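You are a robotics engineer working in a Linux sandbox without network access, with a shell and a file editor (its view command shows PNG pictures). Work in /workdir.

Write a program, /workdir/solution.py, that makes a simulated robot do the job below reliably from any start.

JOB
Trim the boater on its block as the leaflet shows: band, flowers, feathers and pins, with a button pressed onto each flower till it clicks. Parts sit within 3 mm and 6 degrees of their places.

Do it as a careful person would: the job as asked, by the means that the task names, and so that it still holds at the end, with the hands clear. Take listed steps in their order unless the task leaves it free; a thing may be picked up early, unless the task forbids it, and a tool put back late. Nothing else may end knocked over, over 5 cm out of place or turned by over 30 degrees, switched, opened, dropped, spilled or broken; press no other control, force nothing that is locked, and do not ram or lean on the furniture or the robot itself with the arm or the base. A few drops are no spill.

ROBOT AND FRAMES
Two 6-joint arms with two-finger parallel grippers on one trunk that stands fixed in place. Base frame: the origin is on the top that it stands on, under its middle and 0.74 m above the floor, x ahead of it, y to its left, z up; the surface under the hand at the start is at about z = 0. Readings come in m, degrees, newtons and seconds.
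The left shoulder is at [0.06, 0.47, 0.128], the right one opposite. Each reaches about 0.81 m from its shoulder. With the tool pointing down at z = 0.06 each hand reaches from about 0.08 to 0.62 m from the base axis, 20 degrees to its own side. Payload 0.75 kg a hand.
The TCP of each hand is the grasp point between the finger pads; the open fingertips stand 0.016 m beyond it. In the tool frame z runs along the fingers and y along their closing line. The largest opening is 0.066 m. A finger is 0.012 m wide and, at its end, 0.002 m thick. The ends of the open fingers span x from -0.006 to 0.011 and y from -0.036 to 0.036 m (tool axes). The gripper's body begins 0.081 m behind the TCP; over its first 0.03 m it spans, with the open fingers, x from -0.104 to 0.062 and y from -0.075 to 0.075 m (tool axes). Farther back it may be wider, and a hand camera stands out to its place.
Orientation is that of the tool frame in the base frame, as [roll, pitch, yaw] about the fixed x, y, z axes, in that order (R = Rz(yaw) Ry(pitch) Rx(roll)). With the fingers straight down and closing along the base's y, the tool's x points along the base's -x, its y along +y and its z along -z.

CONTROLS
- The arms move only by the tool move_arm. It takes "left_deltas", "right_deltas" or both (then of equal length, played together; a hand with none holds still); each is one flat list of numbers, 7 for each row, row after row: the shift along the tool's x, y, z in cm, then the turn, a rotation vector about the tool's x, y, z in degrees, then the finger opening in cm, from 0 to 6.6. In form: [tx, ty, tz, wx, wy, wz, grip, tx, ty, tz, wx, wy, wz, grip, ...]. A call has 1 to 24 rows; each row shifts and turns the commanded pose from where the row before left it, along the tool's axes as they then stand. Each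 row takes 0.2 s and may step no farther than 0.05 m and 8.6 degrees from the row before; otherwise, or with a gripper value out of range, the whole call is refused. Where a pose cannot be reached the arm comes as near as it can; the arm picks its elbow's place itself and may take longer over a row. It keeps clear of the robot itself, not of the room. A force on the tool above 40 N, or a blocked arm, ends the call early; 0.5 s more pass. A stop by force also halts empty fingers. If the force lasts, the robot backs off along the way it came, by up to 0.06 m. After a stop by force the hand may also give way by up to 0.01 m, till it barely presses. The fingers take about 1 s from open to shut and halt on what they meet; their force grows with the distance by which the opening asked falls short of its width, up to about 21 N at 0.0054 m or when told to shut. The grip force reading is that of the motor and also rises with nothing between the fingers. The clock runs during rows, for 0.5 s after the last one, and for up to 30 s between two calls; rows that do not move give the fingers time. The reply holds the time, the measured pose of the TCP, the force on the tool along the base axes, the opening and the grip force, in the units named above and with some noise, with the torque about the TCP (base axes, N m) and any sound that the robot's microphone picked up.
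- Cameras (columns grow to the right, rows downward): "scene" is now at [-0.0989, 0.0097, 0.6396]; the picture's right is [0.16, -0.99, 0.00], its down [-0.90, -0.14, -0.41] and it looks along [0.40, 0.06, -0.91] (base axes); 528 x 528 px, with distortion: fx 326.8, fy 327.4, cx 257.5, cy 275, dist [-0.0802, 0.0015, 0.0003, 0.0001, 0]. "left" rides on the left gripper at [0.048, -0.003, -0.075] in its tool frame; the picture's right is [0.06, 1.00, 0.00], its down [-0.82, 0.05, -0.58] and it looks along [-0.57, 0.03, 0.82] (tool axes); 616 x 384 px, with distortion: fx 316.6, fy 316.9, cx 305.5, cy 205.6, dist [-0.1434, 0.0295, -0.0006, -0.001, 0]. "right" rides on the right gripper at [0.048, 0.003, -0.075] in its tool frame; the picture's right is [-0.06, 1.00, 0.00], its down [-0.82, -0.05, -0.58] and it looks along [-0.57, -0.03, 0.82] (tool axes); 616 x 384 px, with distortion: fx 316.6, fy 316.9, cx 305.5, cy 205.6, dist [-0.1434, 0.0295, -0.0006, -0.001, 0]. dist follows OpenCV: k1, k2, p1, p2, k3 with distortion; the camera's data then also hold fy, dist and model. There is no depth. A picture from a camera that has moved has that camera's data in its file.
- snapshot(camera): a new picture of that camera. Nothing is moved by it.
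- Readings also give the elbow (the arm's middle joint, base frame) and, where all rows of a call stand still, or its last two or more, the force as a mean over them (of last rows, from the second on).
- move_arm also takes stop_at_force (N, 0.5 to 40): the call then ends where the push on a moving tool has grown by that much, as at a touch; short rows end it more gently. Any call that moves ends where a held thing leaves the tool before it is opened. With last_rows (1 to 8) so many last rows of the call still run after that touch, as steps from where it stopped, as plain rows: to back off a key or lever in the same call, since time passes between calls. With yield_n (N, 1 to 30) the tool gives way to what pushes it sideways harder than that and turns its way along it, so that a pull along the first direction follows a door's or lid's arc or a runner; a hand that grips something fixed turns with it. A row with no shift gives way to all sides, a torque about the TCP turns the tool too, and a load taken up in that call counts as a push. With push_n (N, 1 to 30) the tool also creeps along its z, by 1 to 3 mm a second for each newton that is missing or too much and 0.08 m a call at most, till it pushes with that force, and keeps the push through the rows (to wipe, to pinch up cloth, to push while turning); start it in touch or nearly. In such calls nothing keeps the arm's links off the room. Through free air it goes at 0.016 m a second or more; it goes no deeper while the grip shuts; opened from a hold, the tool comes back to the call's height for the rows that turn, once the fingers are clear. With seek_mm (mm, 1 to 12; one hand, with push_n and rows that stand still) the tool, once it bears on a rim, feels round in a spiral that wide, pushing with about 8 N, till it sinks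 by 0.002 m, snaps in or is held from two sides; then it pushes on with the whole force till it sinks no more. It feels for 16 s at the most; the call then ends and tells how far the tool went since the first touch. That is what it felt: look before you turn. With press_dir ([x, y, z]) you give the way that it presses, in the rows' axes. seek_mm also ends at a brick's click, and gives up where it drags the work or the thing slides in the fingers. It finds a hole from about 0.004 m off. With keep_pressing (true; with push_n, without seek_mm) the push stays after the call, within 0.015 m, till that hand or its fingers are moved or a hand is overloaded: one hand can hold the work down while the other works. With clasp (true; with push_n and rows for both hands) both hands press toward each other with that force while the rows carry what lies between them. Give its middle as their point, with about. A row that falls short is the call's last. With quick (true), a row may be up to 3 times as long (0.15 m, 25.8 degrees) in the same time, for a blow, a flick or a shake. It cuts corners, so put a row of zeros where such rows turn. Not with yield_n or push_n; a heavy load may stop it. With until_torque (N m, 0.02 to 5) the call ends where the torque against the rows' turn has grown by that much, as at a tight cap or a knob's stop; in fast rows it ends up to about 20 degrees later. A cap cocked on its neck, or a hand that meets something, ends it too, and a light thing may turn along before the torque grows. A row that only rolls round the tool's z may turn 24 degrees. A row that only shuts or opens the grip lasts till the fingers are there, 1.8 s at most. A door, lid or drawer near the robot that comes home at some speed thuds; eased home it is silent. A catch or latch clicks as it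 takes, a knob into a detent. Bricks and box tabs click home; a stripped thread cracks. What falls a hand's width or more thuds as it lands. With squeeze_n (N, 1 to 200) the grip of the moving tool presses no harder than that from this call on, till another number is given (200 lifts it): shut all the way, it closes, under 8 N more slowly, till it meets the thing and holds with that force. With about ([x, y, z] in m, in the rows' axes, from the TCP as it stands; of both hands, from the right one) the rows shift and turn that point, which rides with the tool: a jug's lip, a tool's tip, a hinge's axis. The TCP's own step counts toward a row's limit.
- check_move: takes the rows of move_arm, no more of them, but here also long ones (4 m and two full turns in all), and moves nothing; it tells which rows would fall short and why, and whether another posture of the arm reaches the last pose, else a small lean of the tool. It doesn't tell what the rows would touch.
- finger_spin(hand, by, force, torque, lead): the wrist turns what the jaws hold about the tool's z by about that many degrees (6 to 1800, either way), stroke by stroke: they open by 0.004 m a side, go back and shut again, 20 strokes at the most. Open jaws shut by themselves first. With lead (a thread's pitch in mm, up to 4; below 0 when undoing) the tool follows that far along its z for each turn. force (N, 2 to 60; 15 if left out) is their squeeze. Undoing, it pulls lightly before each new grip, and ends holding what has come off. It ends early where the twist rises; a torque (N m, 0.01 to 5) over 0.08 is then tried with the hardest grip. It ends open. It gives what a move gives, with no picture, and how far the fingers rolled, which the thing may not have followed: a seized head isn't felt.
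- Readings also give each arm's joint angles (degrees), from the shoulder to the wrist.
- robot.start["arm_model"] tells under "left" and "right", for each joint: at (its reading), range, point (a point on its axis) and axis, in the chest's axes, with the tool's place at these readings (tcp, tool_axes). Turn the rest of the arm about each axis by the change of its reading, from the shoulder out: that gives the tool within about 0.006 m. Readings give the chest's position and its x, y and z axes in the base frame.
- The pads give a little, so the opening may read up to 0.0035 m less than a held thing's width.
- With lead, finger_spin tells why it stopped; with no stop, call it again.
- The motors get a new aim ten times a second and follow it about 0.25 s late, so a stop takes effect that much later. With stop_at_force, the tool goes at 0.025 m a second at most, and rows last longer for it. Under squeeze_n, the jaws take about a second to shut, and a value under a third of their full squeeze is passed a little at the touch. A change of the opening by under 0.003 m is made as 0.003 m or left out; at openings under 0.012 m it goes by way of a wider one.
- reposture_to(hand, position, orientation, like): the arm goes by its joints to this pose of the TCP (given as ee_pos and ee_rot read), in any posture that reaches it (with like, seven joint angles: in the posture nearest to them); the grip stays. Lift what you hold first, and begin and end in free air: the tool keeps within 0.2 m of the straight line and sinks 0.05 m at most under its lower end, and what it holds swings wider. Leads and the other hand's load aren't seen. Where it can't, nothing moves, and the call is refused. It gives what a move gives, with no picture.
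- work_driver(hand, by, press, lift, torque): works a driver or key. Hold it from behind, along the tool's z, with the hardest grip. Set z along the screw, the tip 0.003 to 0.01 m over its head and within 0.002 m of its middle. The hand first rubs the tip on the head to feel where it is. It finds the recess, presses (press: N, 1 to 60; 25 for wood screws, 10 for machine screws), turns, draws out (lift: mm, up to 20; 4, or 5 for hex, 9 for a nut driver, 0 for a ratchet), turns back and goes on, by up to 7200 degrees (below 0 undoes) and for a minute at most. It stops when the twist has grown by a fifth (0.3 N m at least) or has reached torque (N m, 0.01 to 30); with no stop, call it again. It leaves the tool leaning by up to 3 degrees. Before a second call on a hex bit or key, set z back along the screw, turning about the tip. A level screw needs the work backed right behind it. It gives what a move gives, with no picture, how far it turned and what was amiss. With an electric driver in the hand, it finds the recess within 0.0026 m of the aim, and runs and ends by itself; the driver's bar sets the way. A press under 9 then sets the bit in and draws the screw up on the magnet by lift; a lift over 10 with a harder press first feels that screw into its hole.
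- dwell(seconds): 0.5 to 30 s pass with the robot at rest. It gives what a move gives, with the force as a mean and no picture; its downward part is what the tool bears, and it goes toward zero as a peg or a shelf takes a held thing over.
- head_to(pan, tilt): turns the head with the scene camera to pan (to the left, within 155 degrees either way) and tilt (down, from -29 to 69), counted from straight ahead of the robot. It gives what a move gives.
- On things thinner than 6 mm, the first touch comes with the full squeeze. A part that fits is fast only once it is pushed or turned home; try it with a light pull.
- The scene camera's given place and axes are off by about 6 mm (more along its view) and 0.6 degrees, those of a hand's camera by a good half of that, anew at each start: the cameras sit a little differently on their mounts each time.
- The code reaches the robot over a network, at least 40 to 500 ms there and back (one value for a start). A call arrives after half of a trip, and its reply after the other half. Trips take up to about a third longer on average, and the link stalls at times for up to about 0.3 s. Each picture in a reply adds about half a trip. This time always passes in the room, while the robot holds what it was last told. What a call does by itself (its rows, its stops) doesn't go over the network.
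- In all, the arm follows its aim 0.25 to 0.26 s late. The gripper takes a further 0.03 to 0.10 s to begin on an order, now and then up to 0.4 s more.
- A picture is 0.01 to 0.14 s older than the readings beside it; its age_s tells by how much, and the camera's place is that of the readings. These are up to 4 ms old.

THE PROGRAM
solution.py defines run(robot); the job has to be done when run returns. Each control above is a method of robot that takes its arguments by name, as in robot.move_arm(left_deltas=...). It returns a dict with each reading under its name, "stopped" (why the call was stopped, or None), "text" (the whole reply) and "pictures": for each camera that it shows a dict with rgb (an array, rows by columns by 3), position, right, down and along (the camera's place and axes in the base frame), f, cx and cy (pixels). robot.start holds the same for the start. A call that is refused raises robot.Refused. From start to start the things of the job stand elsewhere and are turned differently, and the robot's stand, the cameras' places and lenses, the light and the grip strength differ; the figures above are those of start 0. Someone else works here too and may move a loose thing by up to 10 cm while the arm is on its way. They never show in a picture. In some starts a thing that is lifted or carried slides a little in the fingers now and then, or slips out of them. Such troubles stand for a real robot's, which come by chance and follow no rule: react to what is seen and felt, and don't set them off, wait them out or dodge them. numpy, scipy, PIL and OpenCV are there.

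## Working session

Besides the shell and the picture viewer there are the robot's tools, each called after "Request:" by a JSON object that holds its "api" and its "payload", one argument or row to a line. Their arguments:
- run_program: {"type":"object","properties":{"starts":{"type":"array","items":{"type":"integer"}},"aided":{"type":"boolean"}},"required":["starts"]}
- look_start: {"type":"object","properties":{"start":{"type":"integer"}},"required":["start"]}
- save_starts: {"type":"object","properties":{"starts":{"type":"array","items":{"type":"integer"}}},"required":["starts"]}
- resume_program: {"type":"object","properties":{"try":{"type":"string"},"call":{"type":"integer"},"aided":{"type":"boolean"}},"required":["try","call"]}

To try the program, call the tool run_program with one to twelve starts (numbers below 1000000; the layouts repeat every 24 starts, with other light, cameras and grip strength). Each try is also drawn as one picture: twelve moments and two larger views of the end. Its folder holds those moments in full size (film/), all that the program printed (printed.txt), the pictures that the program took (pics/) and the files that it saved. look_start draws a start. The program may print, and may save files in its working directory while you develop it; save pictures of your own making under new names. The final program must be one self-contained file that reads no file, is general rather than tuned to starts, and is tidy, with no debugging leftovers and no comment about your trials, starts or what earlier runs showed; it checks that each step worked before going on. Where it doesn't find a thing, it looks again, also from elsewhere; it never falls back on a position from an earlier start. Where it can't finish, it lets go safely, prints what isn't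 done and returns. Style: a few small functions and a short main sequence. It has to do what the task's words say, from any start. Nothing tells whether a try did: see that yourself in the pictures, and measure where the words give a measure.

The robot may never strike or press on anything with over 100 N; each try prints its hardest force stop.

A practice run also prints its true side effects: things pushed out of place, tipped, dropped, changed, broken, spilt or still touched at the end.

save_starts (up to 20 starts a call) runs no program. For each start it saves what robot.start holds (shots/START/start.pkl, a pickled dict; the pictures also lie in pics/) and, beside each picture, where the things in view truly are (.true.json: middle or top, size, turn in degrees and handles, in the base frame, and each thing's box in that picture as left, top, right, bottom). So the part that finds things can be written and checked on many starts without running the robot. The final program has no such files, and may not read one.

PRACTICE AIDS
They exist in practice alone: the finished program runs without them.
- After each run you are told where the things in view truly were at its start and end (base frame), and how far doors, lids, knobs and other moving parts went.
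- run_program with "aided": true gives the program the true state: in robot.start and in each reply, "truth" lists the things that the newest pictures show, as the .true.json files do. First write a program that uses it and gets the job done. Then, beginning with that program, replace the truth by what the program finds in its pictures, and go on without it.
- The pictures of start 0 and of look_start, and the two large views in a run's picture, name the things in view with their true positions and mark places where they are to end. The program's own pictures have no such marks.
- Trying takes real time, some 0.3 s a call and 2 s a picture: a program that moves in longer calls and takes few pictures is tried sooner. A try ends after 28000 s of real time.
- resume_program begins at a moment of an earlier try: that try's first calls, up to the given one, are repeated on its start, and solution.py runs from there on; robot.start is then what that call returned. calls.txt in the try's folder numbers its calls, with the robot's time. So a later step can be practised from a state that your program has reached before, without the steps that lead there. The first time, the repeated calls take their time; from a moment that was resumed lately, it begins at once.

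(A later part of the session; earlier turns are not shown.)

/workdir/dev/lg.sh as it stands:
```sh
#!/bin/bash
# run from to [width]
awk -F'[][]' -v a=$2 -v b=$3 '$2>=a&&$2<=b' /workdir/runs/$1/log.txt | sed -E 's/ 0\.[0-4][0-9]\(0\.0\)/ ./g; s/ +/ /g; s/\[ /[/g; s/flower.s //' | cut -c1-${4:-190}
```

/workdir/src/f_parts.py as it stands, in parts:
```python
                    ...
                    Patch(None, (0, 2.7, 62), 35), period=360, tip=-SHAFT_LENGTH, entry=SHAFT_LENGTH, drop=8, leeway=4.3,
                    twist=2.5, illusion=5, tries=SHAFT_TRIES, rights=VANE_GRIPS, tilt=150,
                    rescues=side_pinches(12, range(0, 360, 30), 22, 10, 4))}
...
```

Request:
{"api": "run_program", "payload": {
  "starts": [512,516,517,518,519,520,521,522,523,524]
}}

```text
start 512: the program ran to its end; ended at 1326 s after 736 calls; force stops 0; side effects: none; picture: runs/060_start512/film.png
truly, at the start (base frame, m): navy hat band middle [0.234, 0.303, 0.013], turned -178.0 degrees; green feather middle [0.435, 0.479, 0.07], turned -91.0 degrees; pearl hat pin middle [0.432, 0.379, 0.038], turned -91.0 degrees; purple feather middle [0.434, 0.429, 0.07], turned -91.0 degrees; pearl hat pin middle [0.431, 0.329, 0.038], turned -91.0 degrees; red felt flower middle [0.151, 0.044, 0.006], turned -128.0 degrees; yellow felt flower middle [0.116, -0.21, 0.006], turned 134.0 degrees; pink felt flower middle [0.194, -0.261, 0.006], turned 4.0 degrees; blue felt flower middle [0.107, -0.095, 0.006], turned -87.0 degrees; gilt press button middle [0.466, -0.246, 0.007], turned -162.0 degrees; gilt press button middle [0.245, -0.133, 0.007], turned -64.0 degrees; gilt press button middle [0.375, -0.089, 0.007], turned -58.0 degrees; gilt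 press button middle [0.293, -0.145, 0.007], turned 130.0 degrees; plain boater middle [0.342, 0.07, 0.055], turned -90.0 degrees; leaflet middle [0.592, -0.115, 0.133], turned -90.0 degrees; short brim piece middle [0.34, -0.34, 0.012], turned 90.0 degrees
truly, at the end (base frame, m): navy hat band middle [0.342, 0.067, 0.038], turned -90.0 degrees; green feather middle [0.322, -0.021, 0.093], turned 3.0 degrees; pearl hat pin middle [0.362, 0.166, 0.061], turned -73.0 degrees; purple feather middle [0.361, -0.021, 0.093], turned -2.0 degrees; pearl hat pin middle [0.324, 0.165, 0.061], turned -44.0 degrees; red felt flower middle [0.283, 0.16, 0.031], turned -31.0 degrees; yellow felt flower middle [0.247, 0.106, 0.031], turned -149.0 degrees; pink felt flower middle [0.246, 0.037, 0.031], turned -33.0 degrees; blue felt flower middle [0.28, -0.017, 0.031], turned -90.0 degrees; gilt press button middle [0.281, -0.017, 0.044], turned -129.0 degrees; gilt press button middle [0.283, 0.16, 0.044], turned -27.0 degrees; gilt press button middle [0.246, 0.037, 0.044], turned 16.0 degrees; gilt press button middle [0.247, 0.106, 0.044], turned 102.0 degrees; short brim piece middle [0.34, -0.5, 0.012], turned 90.0 degrees; long brim piece middle [0.34, -0.42, 0.012], turned 0.0 degrees; long brim piece middle [0.34, -0.58, 0.012], turned 0.0 degrees
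[736] The boater is trimmed.
[736] calls 736 pictures 158 time 1325.6 cpu 210 MB 735

start 516: the program ran to its end; ended at 1470 s after 747 calls; force stops 0; side effects: none; picture: runs/060_start516/film.png
truly, at the start (base frame, m): navy hat band middle [0.197, 0.283, 0.013], turned -104.0 degrees; green feather middle [0.413, 0.322, 0.07], turned -90.0 degrees; pearl hat pin middle [0.412, 0.222, 0.038], turned -90.0 degrees; purple feather middle [0.413, 0.272, 0.07], turned -90.0 degrees; pearl hat pin middle [0.412, 0.172, 0.038], turned -90.0 degrees; red felt flower middle [0.412, -0.287, 0.006], turned -137.0 degrees; yellow felt flower middle [0.244, -0.305, 0.006], turned 81.0 degrees; pink felt flower middle [0.147, -0.174, 0.006], turned -128.0 degrees; blue felt flower middle [0.155, -0.04, 0.006], turned -116.0 degrees; gilt press button middle [0.18, -0.109, 0.007], turned 19.0 degrees; gilt press button middle [0.536, -0.446, 0.007], turned -4.0 degrees; gilt press button middle [0.187, -0.426, 0.007], turned -79.0 degrees; gilt press button middle [0.342, -0.207, 0.007], turned 164.0 degrees; plain boater middle [0.342, -0.03, 0.055], turned -90.0 degrees; feather holder middle [0.412, 0.247, 0.014], turned -90.0 degrees; leaflet middle [0.595, -0.188, 0.133], turned -93.0 degrees
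truly, at the end (base frame, m): navy hat band middle [0.342, -0.034, 0.038], turned -89.0 degrees; green feather middle [0.324, -0.123, 0.093], turned 3.0 degrees; pearl hat pin middle [0.359, 0.065, 0.061], turned -103.0 degrees; purple feather middle [0.361, -0.122, 0.093], turned 3.0 degrees; pearl hat pin middle [0.322, 0.065, 0.061], turned -103.0 degrees; red felt flower middle [0.28, 0.059, 0.031], turned -30.0 degrees; yellow felt flower middle [0.245, 0.004, 0.031], turned 89.0 degrees; pink felt flower middle [0.245, -0.066, 0.031], turned -89.0 degrees; blue felt flower middle [0.281, -0.12, 0.031], turned -88.0 degrees; gilt press button middle [0.246, -0.065, 0.044], turned 35.0 degrees; gilt press button middle [0.281, -0.119, 0.044], turned 125.0 degrees; gilt press button middle [0.28, 0.058, 0.044], turned 110.0 degrees; gilt press button middle [0.245, 0.003, 0.044], turned 106.0 degrees; long brim piece middle [0.34, -0.52, 0.012], turned 0.0 degrees; short brim piece middle [0.34, -0.44, 0.012], turned 90.0 degrees; short brim piece middle [0.34, -0.6, 0.012], turned 90.0 degrees
[631] the fingers missed the green feather; trying again
[747] The boater is trimmed.
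[747] calls 747 pictures 169 time 1470.3 cpu 222 MB 938

start 517: the program ran to its end; ended at 1450 s after 713 calls; force stops 0; side effects: none; picture: runs/060_start517/film.png
truly, at the start (base frame, m): navy hat band middle [0.127, 0.245, 0.013], turned -68.0 degrees; green feather middle [0.356, 0.308, 0.07], turned -86.0 degrees; pearl hat pin middle [0.362, 0.208, 0.038], turned -86.0 degrees; purple feather middle [0.36, 0.258, 0.07], turned -86.0 degrees; pearl hat pin middle [0.366, 0.158, 0.038], turned -86.0 degrees; red felt flower middle [0.124, -0.158, 0.006], turned -173.0 degrees; yellow felt flower middle [0.234, -0.344, 0.006], turned -90.0 degrees; pink felt flower middle [0.188, -0.242, 0.006], turned 76.0 degrees; blue felt flower middle [0.052, -0.208, 0.006], turned 177.0 degrees; gilt press button middle [0.448, -0.001, 0.007], turned 110.0 degrees; gilt press button middle [0.392, -0.255, 0.007], turned -157.0 degrees; gilt press button middle [0.143, -0.36, 0.007], turned -22.0 degrees; gilt press button middle [0.296, -0.373, 0.007], turned -1.0 degrees; plain boater middle [0.292, -0.03, 0.055], turned -90.0 degrees; feather holder middle [0.36, 0.233, 0.014], turned -86.0 degrees; leaflet middle [0.553, -0.252, 0.133], turned -89.0 degrees
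truly, at the end (base frame, m): navy hat band middle [0.293, -0.034, 0.038], turned -90.0 degrees; green feather middle [0.274, -0.122, 0.093], turned 3.0 degrees; pearl hat pin middle [0.312, 0.065, 0.061], turned -90.0 degrees; purple feather middle [0.312, -0.122, 0.093], turned -1.0 degrees; pearl hat pin middle [0.273, 0.065, 0.061], turned -91.0 degrees; red felt flower middle [0.231, 0.058, 0.031], turned 90.0 degrees; yellow felt flower middle [0.197, 0.004, 0.031], turned -90.0 degrees; pink felt flower middle [0.197, -0.065, 0.031], turned 30.0 degrees; blue felt flower middle [0.232, -0.12, 0.031], turned 148.0 degrees; gilt press button middle [0.196, 0.004, 0.044], turned 111.0 degrees; gilt press button middle [0.232, -0.119, 0.044], turned -81.0 degrees; gilt press button middle [0.197, -0.065, 0.044], turned 142.0 degrees; gilt press button middle [0.231, 0.058, 0.044], turned 43.0 degrees; long brim piece middle [0.29, -0.52, 0.012], turned 0.0 degrees; short brim piece middle [0.29, -0.44, 0.012], turned 90.0 degrees; short brim piece middle [0.29, -0.6, 0.012], turned 90.0 degrees
[139] the yellow flower is not where it was; trying again
[189] the right arm was stopped: stopped in row 3 (right hand): the held thing left the tool; the commanded pose is now the measured one; trying again
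[713] The boater is trimmed.
[713] calls 713 pictures 161 time 1449.8 cpu 252 MB 916

start 518: the program ran to its end; ended at 1410 s after 757 calls; force stops 0; side effects: none; picture: runs/060_start518/film.png
truly, at the start (base frame, m): navy hat band middle [0.206, 0.282, 0.013], turned -21.0 degrees; green feather middle [0.38, 0.431, 0.07], turned -72.0 degrees; pearl hat pin middle [0.409, 0.335, 0.038], turned -72.0 degrees; purple feather middle [0.395, 0.383, 0.07], turned -72.0 degrees; pearl hat pin middle [0.425, 0.288, 0.038], turned -72.0 degrees; red felt flower middle [0.156, -0.123, 0.006], turned 66.0 degrees; yellow felt flower middle [0.196, -0.299, 0.006], turned 30.0 degrees; pink felt flower middle [0.309, -0.203, 0.006], turned 117.0 degrees; blue felt flower middle [0.307, -0.313, 0.006], turned 110.0 degrees; gilt press button middle [0.393, -0.152, 0.007], turned 35.0 degrees; gilt press button middle [0.384, -0.25, 0.007], turned 62.0 degrees; gilt press button middle [0.226, -0.196, 0.007], turned -20.0 degrees; gilt press button middle [0.401, -0.205, 0.007], turned -169.0 degrees; plain boater middle [0.342, 0.02, 0.055], turned -90.0 degrees; leaflet middle [0.59, -0.183, 0.133], turned -91.0 degrees; feather holder middle [0.402, 0.359, 0.014], turned -72.0 degrees
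truly, at the end (base frame, m): navy hat band middle [0.343, 0.016, 0.038], turned -90.0 degrees; green feather middle [0.325, -0.073, 0.093], turned 2.0 degrees; pearl hat pin middle [0.361, 0.114, 0.061], turned -106.0 degrees; purple feather middle [0.362, -0.073, 0.093], turned 2.0 degrees; pearl hat pin middle [0.323, 0.115, 0.061], turned -90.0 degrees; red felt flower middle [0.281, 0.108, 0.031], turned 88.0 degrees; yellow felt flower middle [0.246, 0.053, 0.031], turned 90.0 degrees; pink felt flower middle [0.246, -0.015, 0.031], turned -150.0 degrees; blue felt flower middle [0.281, -0.07, 0.031], turned -148.0 degrees; gilt press button middle [0.282, -0.069, 0.044], turned 96.0 degrees; gilt press button middle [0.246, 0.054, 0.044], turned 170.0 degrees; gilt press button middle [0.246, -0.015, 0.044], turned -66.0 degrees; gilt press button middle [0.281, 0.108, 0.044], turned -90.0 degrees; long brim piece middle [0.34, -0.47, 0.012], turned 0.0 degrees; short brim piece middle [0.34, -0.55, 0.012], turned 90.0 degrees; short brim piece middle [0.34, -0.39, 0.012], turned 90.0 degrees
[757] The boater is trimmed.
[757] calls 757 pictures 161 time 1409.5 cpu 213 MB 930

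start 519: the program ran to its end; ended at 1565 s after 766 calls; force stops 0; side effects: none; picture: runs/060_start519/film.png
truly, at the start (base frame, m): navy hat band middle [0.138, 0.273, 0.013], turned -167.0 degrees; green feather middle [0.424, 0.365, 0.07], turned -89.0 degrees; pearl hat pin middle [0.424, 0.265, 0.038], turned -89.0 degrees; purple feather middle [0.425, 0.315, 0.07], turned -89.0 degrees; pearl hat pin middle [0.425, 0.215, 0.038], turned -89.0 degrees; red felt flower middle [0.346, -0.28, 0.006], turned -20.0 degrees; yellow felt flower middle [0.386, -0.155, 0.006], turned -178.0 degrees; pink felt flower middle [0.189, 0.12, 0.006], turned 53.0 degrees; blue felt flower middle [0.09, -0.089, 0.006], turned 14.0 degrees; gilt press button middle [0.327, -0.188, 0.007], turned -102.0 degrees; gilt press button middle [0.181, -0.073, 0.007], turned -16.0 degrees; gilt press button middle [0.278, -0.284, 0.007], turned 3.0 degrees; gilt press button middle [0.421, -0.27, 0.007], turned 8.0 degrees; plain boater middle [0.342, 0.02, 0.055], turned -90.0 degrees; feather holder middle [0.424, 0.29, 0.014], turned -89.0 degrees; leaflet middle [0.593, -0.191, 0.133], turned -92.0 degrees
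truly, at the end (base frame, m): navy hat band middle [0.343, 0.016, 0.038], turned -90.0 degrees; green feather middle [0.324, -0.073, 0.093], turned -1.0 degrees; pearl hat pin middle [0.362, 0.115, 0.061], turned -107.0 degrees; purple feather middle [0.362, -0.073, 0.093], turned -3.0 degrees; pearl hat pin middle [0.324, 0.115, 0.061], turned -105.0 degrees; red felt flower middle [0.282, 0.109, 0.031], turned -150.0 degrees; yellow felt flower middle [0.246, 0.054, 0.031], turned -90.0 degrees; pink felt flower middle [0.247, -0.014, 0.031], turned -31.0 degrees; blue felt flower middle [0.283, -0.069, 0.031], turned 31.0 degrees; gilt press button middle [0.281, 0.108, 0.044], turned -56.0 degrees; gilt press button middle [0.282, -0.069, 0.044], turned 13.0 degrees; gilt press button middle [0.246, 0.054, 0.044], turned 123.0 degrees; gilt press button middle [0.247, -0.015, 0.044], turned -21.0 degrees; long brim piece middle [0.34, -0.47, 0.012], turned 0.0 degrees; short brim piece middle [0.34, -0.55, 0.012], turned 90.0 degrees; short brim piece middle [0.34, -0.39, 0.012], turned 90.0 degrees
[109] the red flower is not where it was; trying again
[766] The boater is trimmed.
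[766] calls 766 pictures 165 time 1564.9 cpu 228 MB 940

start 520: the program ran to its end; ended at 1516 s after 699 calls; force stops 0; side effects: none; picture: runs/060_start520/film.png
truly, at the start (base frame, m): navy hat band middle [0.191, 0.291, 0.013], turned 30.0 degrees; green feather middle [0.42, 0.385, 0.07], turned -90.0 degrees; pearl hat pin middle [0.42, 0.285, 0.038], turned -90.0 degrees; purple feather middle [0.421, 0.335, 0.07], turned -90.0 degrees; pearl hat pin middle [0.42, 0.235, 0.038], turned -90.0 degrees; red felt flower middle [0.192, -0.011, 0.006], turned -152.0 degrees; yellow felt flower middle [0.094, -0.294, 0.006], turned 39.0 degrees; pink felt flower middle [0.182, -0.224, 0.006], turned 63.0 degrees; blue felt flower middle [0.422, -0.291, 0.006], turned -64.0 degrees; gilt press button middle [0.432, 0.145, 0.007], turned 86.0 degrees; gilt press button middle [0.407, -0.21, 0.007], turned 167.0 degrees; gilt press button middle [0.333, -0.134, 0.007], turned 40.0 degrees; gilt press button middle [0.239, -0.167, 0.007], turned -165.0 degrees; plain boater middle [0.342, 0.02, 0.055], turned -90.0 degrees; feather holder middle [0.42, 0.31, 0.014], turned -90.0 degrees; leaflet middle [0.588, -0.153, 0.133], turned -90.0 degrees
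truly, at the end (base frame, m): navy hat band middle [0.342, 0.016, 0.038], turned -90.0 degrees; green feather middle [0.323, -0.072, 0.093], turned 3.0 degrees; pearl hat pin middle [0.361, 0.115, 0.061], turned -122.0 degrees; purple feather middle [0.361, -0.071, 0.093], turned 1.0 degrees; pearl hat pin middle [0.322, 0.116, 0.061], turned -89.0 degrees; red felt flower middle [0.28, 0.108, 0.031], turned -29.0 degrees; yellow felt flower middle [0.245, 0.053, 0.031], turned 90.0 degrees; pink felt flower middle [0.245, -0.015, 0.031], turned 149.0 degrees; blue felt flower middle [0.28, -0.069, 0.031], turned -30.0 degrees; gilt press button middle [0.245, 0.054, 0.044], turned 24.0 degrees; gilt press button middle [0.28, 0.108, 0.044], turned -89.0 degrees; gilt press button middle [0.245, -0.015, 0.044], turned 131.0 degrees; gilt press button middle [0.281, -0.069, 0.044], turned 178.0 degrees; long brim piece middle [0.34, -0.47, 0.012], turned 0.0 degrees; short brim piece middle [0.34, -0.55, 0.012], turned 90.0 degrees; short brim piece middle [0.34, -0.39, 0.012], turned 90.0 degrees
[699] The boater is trimmed.
[699] calls 699 pictures 153 time 1516.0 cpu 215 MB 938

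start 521: the program ran to its end; ended at 1582 s after 803 calls; force stops 0; side effects: none; picture: runs/060_start521/film.png
truly, at the start (base frame, m): navy hat band middle [0.173, 0.271, 0.013], turned -8.0 degrees; green feather middle [0.416, 0.368, 0.07], turned -84.0 degrees; pearl hat pin middle [0.426, 0.269, 0.038], turned -84.0 degrees; purple feather middle [0.421, 0.319, 0.07], turned -84.0 degrees; pearl hat pin middle [0.431, 0.219, 0.038], turned -84.0 degrees; red felt flower middle [0.444, -0.107, 0.006], turned -85.0 degrees; yellow felt flower middle [0.376, -0.308, 0.006], turned -78.0 degrees; pink felt flower middle [0.355, -0.222, 0.006], turned -28.0 degrees; blue felt flower middle [0.191, -0.043, 0.006], turned 157.0 degrees; gilt press button middle [0.458, -0.34, 0.007], turned 95.0 degrees; gilt press button middle [0.266, -0.313, 0.007], turned -59.0 degrees; gilt press button middle [0.288, -0.229, 0.007], turned -166.0 degrees; gilt press button middle [0.215, -0.1, 0.007], turned 175.0 degrees; plain boater middle [0.342, 0.02, 0.055], turned -90.0 degrees; feather holder middle [0.423, 0.294, 0.014], turned -84.0 degrees; short brim piece middle [0.34, -0.39, 0.012], turned 90.0 degrees
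truly, at the end (base frame, m): navy hat band middle [0.343, 0.016, 0.038], turned -90.0 degrees; green feather middle [0.324, -0.073, 0.093], turned 1.0 degrees; pearl hat pin middle [0.361, 0.115, 0.061], turned -106.0 degrees; purple feather middle [0.362, -0.072, 0.093], turned 3.0 degrees; pearl hat pin middle [0.324, 0.115, 0.061], turned -45.0 degrees; red felt flower middle [0.281, 0.108, 0.031], turned -91.0 degrees; yellow felt flower middle [0.246, 0.053, 0.031], turned 150.0 degrees; pink felt flower middle [0.247, -0.016, 0.031], turned -30.0 degrees; blue felt flower middle [0.283, -0.07, 0.031], turned 149.0 degrees; gilt press button middle [0.247, -0.016, 0.044], turned -174.0 degrees; gilt press button middle [0.246, 0.053, 0.044], turned 60.0 degrees; gilt press button middle [0.283, -0.069, 0.044], turned -106.0 degrees; gilt press button middle [0.281, 0.108, 0.044], turned -156.0 degrees; long brim piece middle [0.34, -0.47, 0.012], turned 0.0 degrees; short brim piece middle [0.34, -0.55, 0.012], turned 90.0 degrees; short brim piece middle [0.34, -0.39, 0.012], turned 90.0 degrees
[153] the right arm was stopped: stopped in row 11 (right hand): the held thing left the tool; the commanded pose is now the measured one; trying again
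[803] The boater is trimmed.
[803] calls 803 pictures 168 time 1582.1 cpu 289 MB 776

start 522: the program ran to its end; ended at 1633 s after 759 calls; force stops 0; side effects: none; picture: runs/060_start522/film.png
truly, at the start (base frame, m): navy hat band middle [0.247, 0.317, 0.013], turned 76.0 degrees; green feather middle [0.431, 0.385, 0.07], turned -90.0 degrees; pearl hat pin middle [0.43, 0.285, 0.038], turned -90.0 degrees; purple feather middle [0.431, 0.335, 0.07], turned -90.0 degrees; pearl hat pin middle [0.43, 0.235, 0.038], turned -90.0 degrees; red felt flower middle [0.256, -0.172, 0.006], turned -156.0 degrees; yellow felt flower middle [0.343, -0.306, 0.006], turned -102.0 degrees; pink felt flower middle [0.125, 0.005, 0.006], turned -105.0 degrees; blue felt flower middle [0.24, -0.268, 0.006], turned -50.0 degrees; gilt press button middle [0.339, -0.237, 0.007], turned -164.0 degrees; gilt press button middle [0.435, -0.15, 0.007], turned -95.0 degrees; gilt press button middle [0.403, -0.307, 0.007], turned -8.0 degrees; gilt press button middle [0.066, -0.133, 0.007], turned 92.0 degrees; plain boater middle [0.342, 0.02, 0.055], turned -90.0 degrees; feather holder middle [0.43, 0.31, 0.014], turned -90.0 degrees; leaflet middle [0.594, -0.143, 0.133], turned -89.0 degrees
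truly, at the end (base frame, m): navy hat band middle [0.341, 0.015, 0.038], turned -90.0 degrees; green feather middle [0.322, -0.074, 0.093], turned 0.0 degrees; pearl hat pin middle [0.359, 0.114, 0.061], turned -74.0 degrees; purple feather middle [0.36, -0.074, 0.093], turned -1.0 degrees; pearl hat pin middle [0.322, 0.114, 0.061], turned -42.0 degrees; red felt flower middle [0.28, 0.108, 0.031], turned -90.0 degrees; yellow felt flower middle [0.245, 0.053, 0.031], turned -30.0 degrees; pink felt flower middle [0.246, -0.016, 0.031], turned -90.0 degrees; blue felt flower middle [0.282, -0.07, 0.031], turned 150.0 degrees; gilt press button middle [0.246, -0.015, 0.044], turned -118.0 degrees; gilt press button middle [0.246, 0.053, 0.044], turned -127.0 degrees; gilt press button middle [0.281, 0.108, 0.044], turned 112.0 degrees; gilt press button middle [0.281, -0.07, 0.044], turned 107.0 degrees; long brim piece middle [0.34, -0.47, 0.012], turned 0.0 degrees; short brim piece middle [0.34, -0.55, 0.012], turned 90.0 degrees; short brim piece middle [0.34, -0.39, 0.012], turned 90.0 degrees
[759] The boater is trimmed.
[759] calls 759 pictures 174 time 1633.0 cpu 247 MB 921

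start 523: the program ran to its end; ended at 1401 s after 737 calls; force stops 0; side effects: none; picture: runs/060_start523/film.png
truly, at the start (base frame, m): navy hat band middle [0.275, 0.395, 0.013], turned -70.0 degrees; green feather middle [0.433, 0.386, 0.07], turned -90.0 degrees; pearl hat pin middle [0.431, 0.286, 0.038], turned -90.0 degrees; purple feather middle [0.433, 0.336, 0.07], turned -90.0 degrees; pearl hat pin middle [0.431, 0.236, 0.038], turned -90.0 degrees; red felt flower middle [0.045, -0.115, 0.006], turned 106.0 degrees; yellow felt flower middle [0.429, -0.132, 0.006], turned -88.0 degrees; pink felt flower middle [0.102, -0.251, 0.006], turned 29.0 degrees; blue felt flower middle [0.282, -0.175, 0.006], turned -7.0 degrees; gilt press button middle [0.193, 0.015, 0.007], turned -53.0 degrees; gilt press button middle [0.39, -0.234, 0.007], turned -68.0 degrees; gilt press button middle [0.336, -0.29, 0.007], turned -115.0 degrees; gilt press button middle [0.433, -0.284, 0.007], turned 1.0 degrees; plain boater middle [0.342, 0.02, 0.055], turned -90.0 degrees; feather holder middle [0.431, 0.311, 0.014], turned -90.0 degrees; leaflet middle [0.589, -0.16, 0.133], turned -90.0 degrees
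truly, at the end (base frame, m): navy hat band middle [0.343, 0.014, 0.038], turned -89.0 degrees; green feather middle [0.325, -0.075, 0.093], turned 0.0 degrees; pearl hat pin middle [0.36, 0.114, 0.061], turned -121.0 degrees; purple feather middle [0.362, -0.074, 0.093], turned 2.0 degrees; pearl hat pin middle [0.322, 0.113, 0.061], turned -86.0 degrees; red felt flower middle [0.281, 0.108, 0.031], turned 90.0 degrees; yellow felt flower middle [0.245, 0.054, 0.031], turned -30.0 degrees; pink felt flower middle [0.246, -0.015, 0.031], turned 91.0 degrees; blue felt flower middle [0.281, -0.07, 0.031], turned 31.0 degrees; gilt press button middle [0.246, 0.053, 0.044], turned -69.0 degrees; gilt press button middle [0.246, -0.015, 0.044], turned 53.0 degrees; gilt press button middle [0.281, 0.108, 0.044], turned -12.0 degrees; gilt press button middle [0.281, -0.069, 0.044], turned 14.0 degrees; long brim piece middle [0.34, -0.47, 0.012], turned 0.0 degrees; short brim piece middle [0.34, -0.55, 0.012], turned 90.0 degrees; short brim piece middle [0.34, -0.39, 0.012], turned 90.0 degrees
[737] The boater is trimmed.
[737] calls 737 pictures 170 time 1401.0 cpu 234 MB 951

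start 524: the program ran to its end; ended at 1481 s after 678 calls; force stops 0; side effects: none; picture: runs/060_start524/film.png
truly, at the start (base frame, m): navy hat band middle [0.241, 0.274, 0.013], turned -12.0 degrees; green feather middle [0.424, 0.376, 0.07], turned -89.0 degrees; pearl hat pin middle [0.425, 0.276, 0.038], turned -89.0 degrees; purple feather middle [0.425, 0.326, 0.07], turned -89.0 degrees; pearl hat pin middle [0.426, 0.226, 0.038], turned -89.0 degrees; red felt flower middle [0.143, -0.329, 0.006], turned -114.0 degrees; yellow felt flower middle [0.157, -0.194, 0.006], turned 146.0 degrees; pink felt flower middle [0.151, 0.098, 0.006], turned -102.0 degrees; blue felt flower middle [0.323, -0.197, 0.006], turned -173.0 degrees; gilt press button middle [0.191, -0.066, 0.007], turned -37.0 degrees; gilt press button middle [0.151, -0.103, 0.007], turned -23.0 degrees; gilt press button middle [0.352, -0.127, 0.007], turned 0.0 degrees; gilt press button middle [0.336, -0.254, 0.007], turned -59.0 degrees; plain boater middle [0.342, 0.02, 0.055], turned -90.0 degrees; leaflet middle [0.59, -0.18, 0.133], turned -88.0 degrees; feather holder middle [0.424, 0.301, 0.014], turned -89.0 degrees
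truly, at the end (base frame, m): navy hat band middle [0.343, 0.016, 0.038], turned -89.0 degrees; green feather middle [0.326, -0.073, 0.093], turned 2.0 degrees; pearl hat pin middle [0.36, 0.115, 0.061], turned -121.0 degrees; purple feather middle [0.363, -0.072, 0.093], turned 4.0 degrees; pearl hat pin middle [0.322, 0.115, 0.061], turned -107.0 degrees; red felt flower middle [0.281, 0.107, 0.031], turned -89.0 degrees; yellow felt flower middle [0.246, 0.053, 0.031], turned -149.0 degrees; pink felt flower middle [0.247, -0.016, 0.031], turned -150.0 degrees; blue felt flower middle [0.282, -0.07, 0.031], turned 148.0 degrees; gilt press button middle [0.246, 0.053, 0.044], turned -25.0 degrees; gilt press button middle [0.281, 0.107, 0.044], turned 10.0 degrees; gilt press button middle [0.283, -0.07, 0.044], turned 1.0 degrees; gilt press button middle [0.247, -0.016, 0.044], turned -90.0 degrees; long brim piece middle [0.34, -0.47, 0.012], turned 0.0 degrees; short brim piece middle [0.34, -0.55, 0.012], turned 90.0 degrees; short brim piece middle [0.34, -0.39, 0.012], turned 90.0 degrees
[678] The boater is trimmed.
[678] calls 678 pictures 151 time 1480.7 cpu 199 MB 544
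```

```bash
cd /workdir; ls runs/060_start516 runs/060_start516/film; grep -l "truly" -r runs/060_start516 | head; bash dev/lg.sh 060_start516 600 660
```

```text
runs/060_start516:
calls.txt
dump.pk
film
film.png
log.txt
pics
printed.txt
solution.py

runs/060_start516/film:
00_0s.png
01_52s.png
02_90s.png
03_154s.png
04_250s.png
05_343s.png
06_522s.png
07_682s.png
08_843s.png
09_1047s.png
10_1227s.png
11_1470s.png
runs/060_start516/solution.py
[600] rest 1.00(0.1) 0.94(0.1) 0.87(0.2) . . 0.78(0.3) 0.97(0.9) second pin [327.3 74.4 50.8] yaw -88.6 tilt 1.5 off [-0.8 -0.3 -0.1 -0.7 1.1 0.8]
[600] let go hat band
[604] rest 1.00(0.2) . . . . . 0.99(1.0) 0.99(0.2) green feather [417.9 330.6 28. ] yaw -89.8 tilt 1.0 off [93. 444.8 -22.7 -0.4 0.8 -90.3]
[604] inspected green feather False
[604] GRIP green feather left 3 10.0
[606] first l 1.00(2.1) . 0.80(1.0) 0.94(0.8) 0.78(0.4) 0.74(0.2) 0.99(0.1) 0.53(0.5) 0.81(0.9) green feather [417.6 330.6 28.8] yaw -89.3 tilt 0.5
[606] GRIP green feather left 3 9.4
[608] glance l 0.95(0.1) . 0.82(0.2) 0.85(0.2) 0.78(0.2) 0.72(0.2) 0.60(0.2) green feather [417.6 330.6 28.8] yaw -89.7 tilt 0.5
[611] descend left -0.0 [-0.3 -0.4 0.5 -0.2 0.1 0.3] [0.9, 0.2, 3.8]
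[612] closed 3.5 [-1.1 0.6 1.9 0.4 -0.2 -0. ]
[614] hold l 0.95(0.1) . 0.82(0.2) 0.85(0.2) 0.78(0.2) 0.72(0.2) 0.60(0.2) green feather [418.7 332.5 87.7] yaw -89.6 tilt 0.5 | in hand [-1.1 0.6 1.9 0.4 -0.2 -0. ] w3.5
[614] meeting 19 5.6 [250. -60. 170.] -90.00000000000001
[618] hold l 0.95(0.1) . 0.82(0.2) 0.85(0.2) 0.78(0.2) 0.72(0.2) 0.60(0.2) green feather [250.5 -58.6 167.7] yaw -90.1 tilt 0.4 | in hand [-1.1 0.6 1.9 0.4 -0.2 -0. ] w3.5
[621] glance r . . . . . . 0.90(1.3) green feather [250.2 -59.7 167.8] yaw -92.8 tilt 0.5
[623] glance r . . . . . . 0.87(0.4) green feather [249.8 -60.1 167.9] yaw -93.3 tilt 0.7
[628] descend left 4.2 [-3.7 0. -1.8 -0.2 -0.7 -0. ] [-1.0, -2.3, -0.1]
[631] PRINT the fingers missed the green feather; trying again
[634] meeting 19 6.0 [250. -60. 130.] -90.00000000000001
[635] hold l . . . . . . 0.87(0.4) green feather [250.9 -58.1 127.4] yaw -90.3 tilt 0.7 | in hand [-1.1 -0.2 1.3 -0.2 -0. -3.2] w3.5
[640] glance r 1.00(0.9) . . . . 0.71(0.4) 0.93(0.5) green feather [250.1 -57.6 125.1] yaw -90.5 tilt 1.0
[642] glance r 1.00(0.2) . . . . 0.79(0.5) 0.88(0.4) green feather [249.6 -57.4 124.7] yaw -90.9 tilt 0.9
[645] descend left -1.2 [0.8 -0.2 1.1 -1.2 -0.2 1.1] [-0.6, -7.4, 0.2]
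[646] closed 9.7 [0.5 -0.3 1.2 0.4 -1.7 -0.7]
[655] hold r 0.98(0.8) . 0.80(0.6) 0.78(0.1) . 1.00(2.1) 0.81(1.9) green feather [328.4 -115. 110.6] yaw -2.8 tilt 1.2 | in hand [0.4 -0.5 1.1 0.5 -0.8 -1.4] w6.5
[659] descend left -0.0 [0.2 0.3 -0.4 -0. 0. -0.2] [0.3, -0.3, 3.0]
[660] hold r 0.96(0.2) . 0.94(0.1) 0.83(0.3) 0.92(0.3) 0.79(0.2) 0.85(1.5) green feather [328.4 -113.7 82.8] yaw -1.8 tilt 0.6 | in hand [-0. -0.6 1.1 0.6 -0.2 -1.3] w6.5
```

View /workdir/runs/060_start524/film.png

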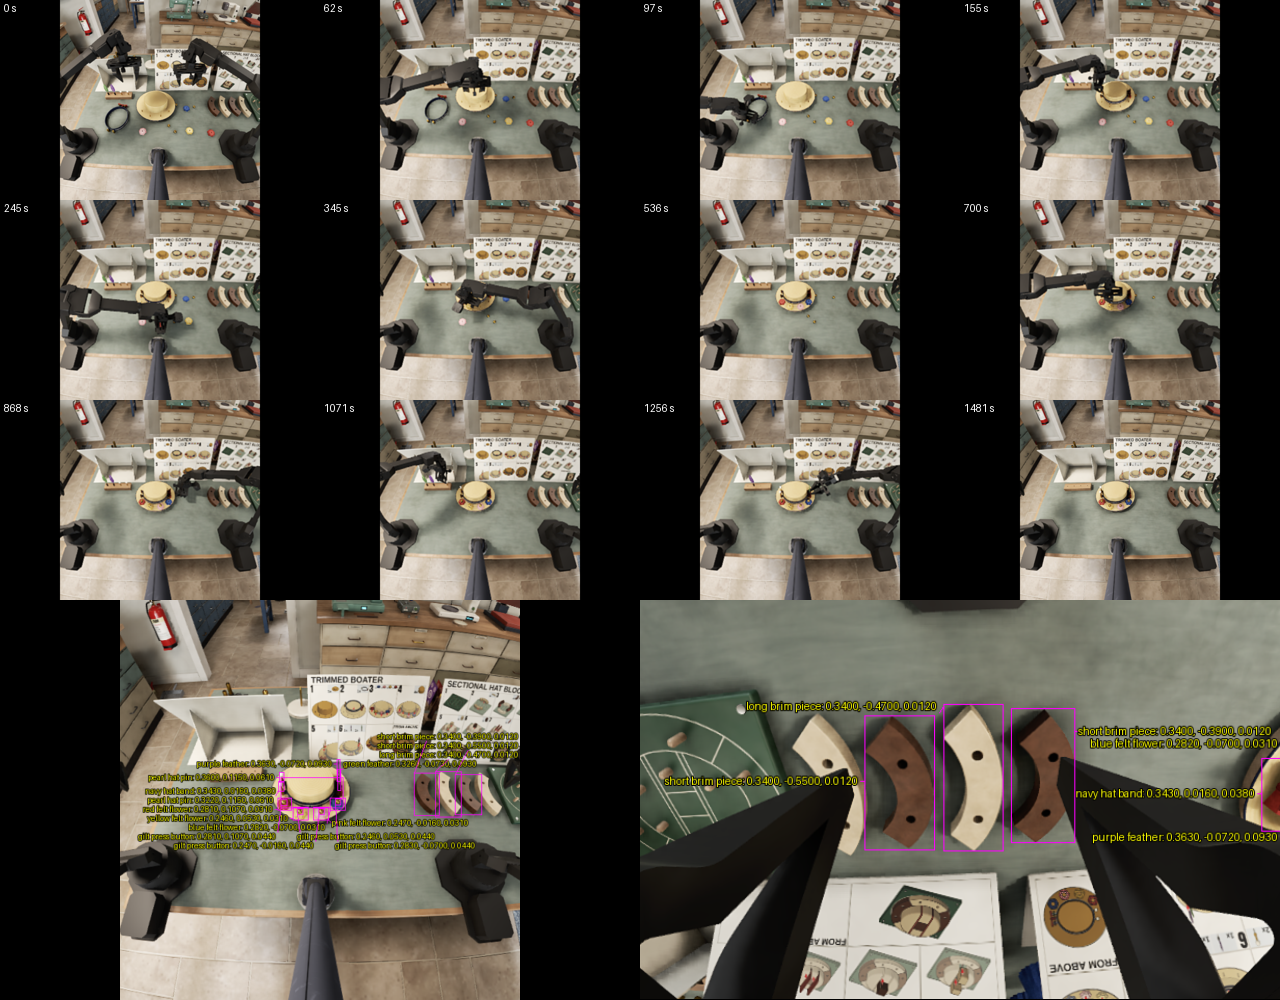

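```bash
cd /workdir && for d in runs/058_* runs/059_* runs/060_*; do echo -n "$(basename $d) "; grep -E "rest .*feather|straightened|closed" $d/log.txt | awk '/rest/ && /feather/ {l=$0; sub(/.*off \[/,"",l); gsub(/[][]/,"",l); n=split(l,a," "); if (a[1]*a[1]+a[2]*a[2]<100) printf "%s(%s,%s,%s) ", ($0~/green/?"g":"p"), a[4],a[5],a[6]} /straightened/ {printf "S "}'; echo; done
```

```text
058_start500 g(-0.9,-0.2,-3.8) p(0.3,-0.2,-2.) g(0.1,0.1,-0.6) p(-0.5,0.1,-1.1) 
058_start501 g(-4.1,-2.1,-0.9) S g(0.3,-0.1,1.8) p(-4.1,1.5,-1.4) S p(0.7,-0.2,0.4) g(0.1,-0.2,0.2) p(-0.4,0.,-0.5) 
058_start502 g(0.5,-0.,-3.4) 
058_start503 g(-0.7,0.4,-0.) p(0.9,0.,7.7) S p(0.1,-0.1,0.2) g(-0.1,-0.4,1.7) p(-1.,-0.2,0.3) 
058_start504 S g(-0.2,-0.1,-1.2) p(0.1,0.1,1.3) g(0.,-0.,1.1) p(-0.3,-0.2,2.5) 
058_start505 S S g(-4.,1.8,-0.4) S g(0.7,0.1,-5.3) S g(0.5,0.1,-4.) p(-1.6,-0.2,1.2) g(0.2,-0.2,-2.4) p(-2.1,0.,2.4) 
058_start506 S 
058_start507 g(0.4,-0.,-1.6) p(0.2,-0.2,-0.6) g(0.1,-0.3,-1.3) p(-0.1,-0.2,0.7) 
059_start502 g(-0.,-0.2,-2.3) p(0.1,0.1,-3.5) g(0.3,-0.2,-1.6) p(-0.6,-0.2,-0.7) 
059_start506 g(-4.1,-2.,0.6) S g(0.8,-0.1,-2.4) p(0.6,-0.3,-3.) g(0.5,-0.3,-1.) p(-0.2,-0.3,0.4) 
059_start508 g(0.5,-0.2,-4.7) S g(0.3,-0.2,-0.1) p(0.5,-0.2,-4.) g(0.1,-0.4,-0.2) p(0.2,-0.3,-1.6) 
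059_start509 S S S g(0.1,-0.,-1.1) p(-4.1,1.5,-5.3) S p(0.1,-0.1,-0.6) g(0.2,-0.1,2.3) p(0.5,-0.1,-0.9) 
059_start510 g(-2.8,-1.2,-3.6) S g(0.7,0.1,1.4) p(0.3,-0.,-0.2) g(0.4,-0.2,1.) p(0.1,-0.2,1.9) 
059_start511 g(0.4,-0.2,-0.3) p(0.6,-0.2,2.) g(-0.4,-0.3,1.) p(0.1,-0.5,3.1) 
059_start512 
059_start513 g(0.2,-0.2,-2.3) p(0.3,-0.2,-1.4) g(0.2,-0.3,0.) p(-0.3,-0.3,1.1) 
059_start514 S S S g(-0.,-0.2,0.4) p(0.6,-0.1,0.4) g(-0.1,-0.3,1.5) p(-0.2,-0.3,4.2) 
059_start515 S S S S S g(0.4,-0.2,-0.9) p(-0.3,-0.2,-1.3) g(0.4,-0.4,1.1) p(-0.1,-0.3,0.1) 
060_start512 g(-0.9,-0.5,1.) p(-0.6,-0.3,-18.) S p(-0.4,-0.,-3.) g(-0.7,-0.3,1.5) p(0.2,-0.3,-2.2) 
060_start516 g(0.1,-0.3,-0.3) p(-0.3,-0.4,0.2) g(-0.1,-0.3,3.1) p(0.5,-0.2,2.) 
060_start517 g(-2.6,1.1,-1.) p(-4.8,1.1,-8.1) S p(0.5,-0.1,-1.6) g(-0.1,-0.1,2.2) p(-0.4,-0.3,-3.5) 
060_start518 g(0.2,0.1,-0.7) p(-4.5,-2.3,-2.5) S p(-0.4,0.1,0.4) g(0.6,-0.,1.7) p(0.6,-0.1,2.) 
060_start519 g(0.7,0.1,4.5) S g(0.5,-0.,1.4) p(0.8,-0.,-3.6) g(0.7,-0.4,1.7) p(-0.5,-0.1,-2.4) 
060_start520 g(-0.1,0.,1.5) p(-1.6,-0.8,-0.9) g(-0.,-0.1,3.) p(-2.8,-0.6,0.4) 
060_start521 g(-4.6,-2.3,-1.7) S g(0.2,0.,-0.9) p(0.3,-0.2,-0.3) g(0.,-0.2,-1.1) p(-0.3,-0.2,1.5) 
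060_start522 g(0.1,0.8,1.3) p(-4.3,1.5,-3.3) S p(0.5,-0.1,-0.) g(-0.4,-0.1,4.6) S g(-0.1,-0.1,1.6) p(-0.2,-0.2,-0.2) g(-0.2,-0.3,0.5) p(-0.3,-0.4,-0.) 
060_start523 g(-3.1,-1.3,-1.3) p(0.2,-0.1,-0.3) g(-3.4,-1.8,0.4) S g(0.5,-0.4,-1.) p(0.3,-0.3,1.7) g(0.3,-0.4,-1.6) p(-0.4,-0.4,1.3) 
060_start524 g(0.3,0.,-3.1) p(0.8,0.1,0.) g(0.5,-0.1,0.) p(-0.,0.,2.3) 
```

```bash
cd /workdir && cp -r src dev/src_060 && sed -i 's/twist=2.5,/twist=3,/' src/f_parts.py && dev/mk.sh && python3 -c "import solution" && df -h /workdir | tail -1
```

```text
/dev/vda        252G   15G   67G  18% /
```

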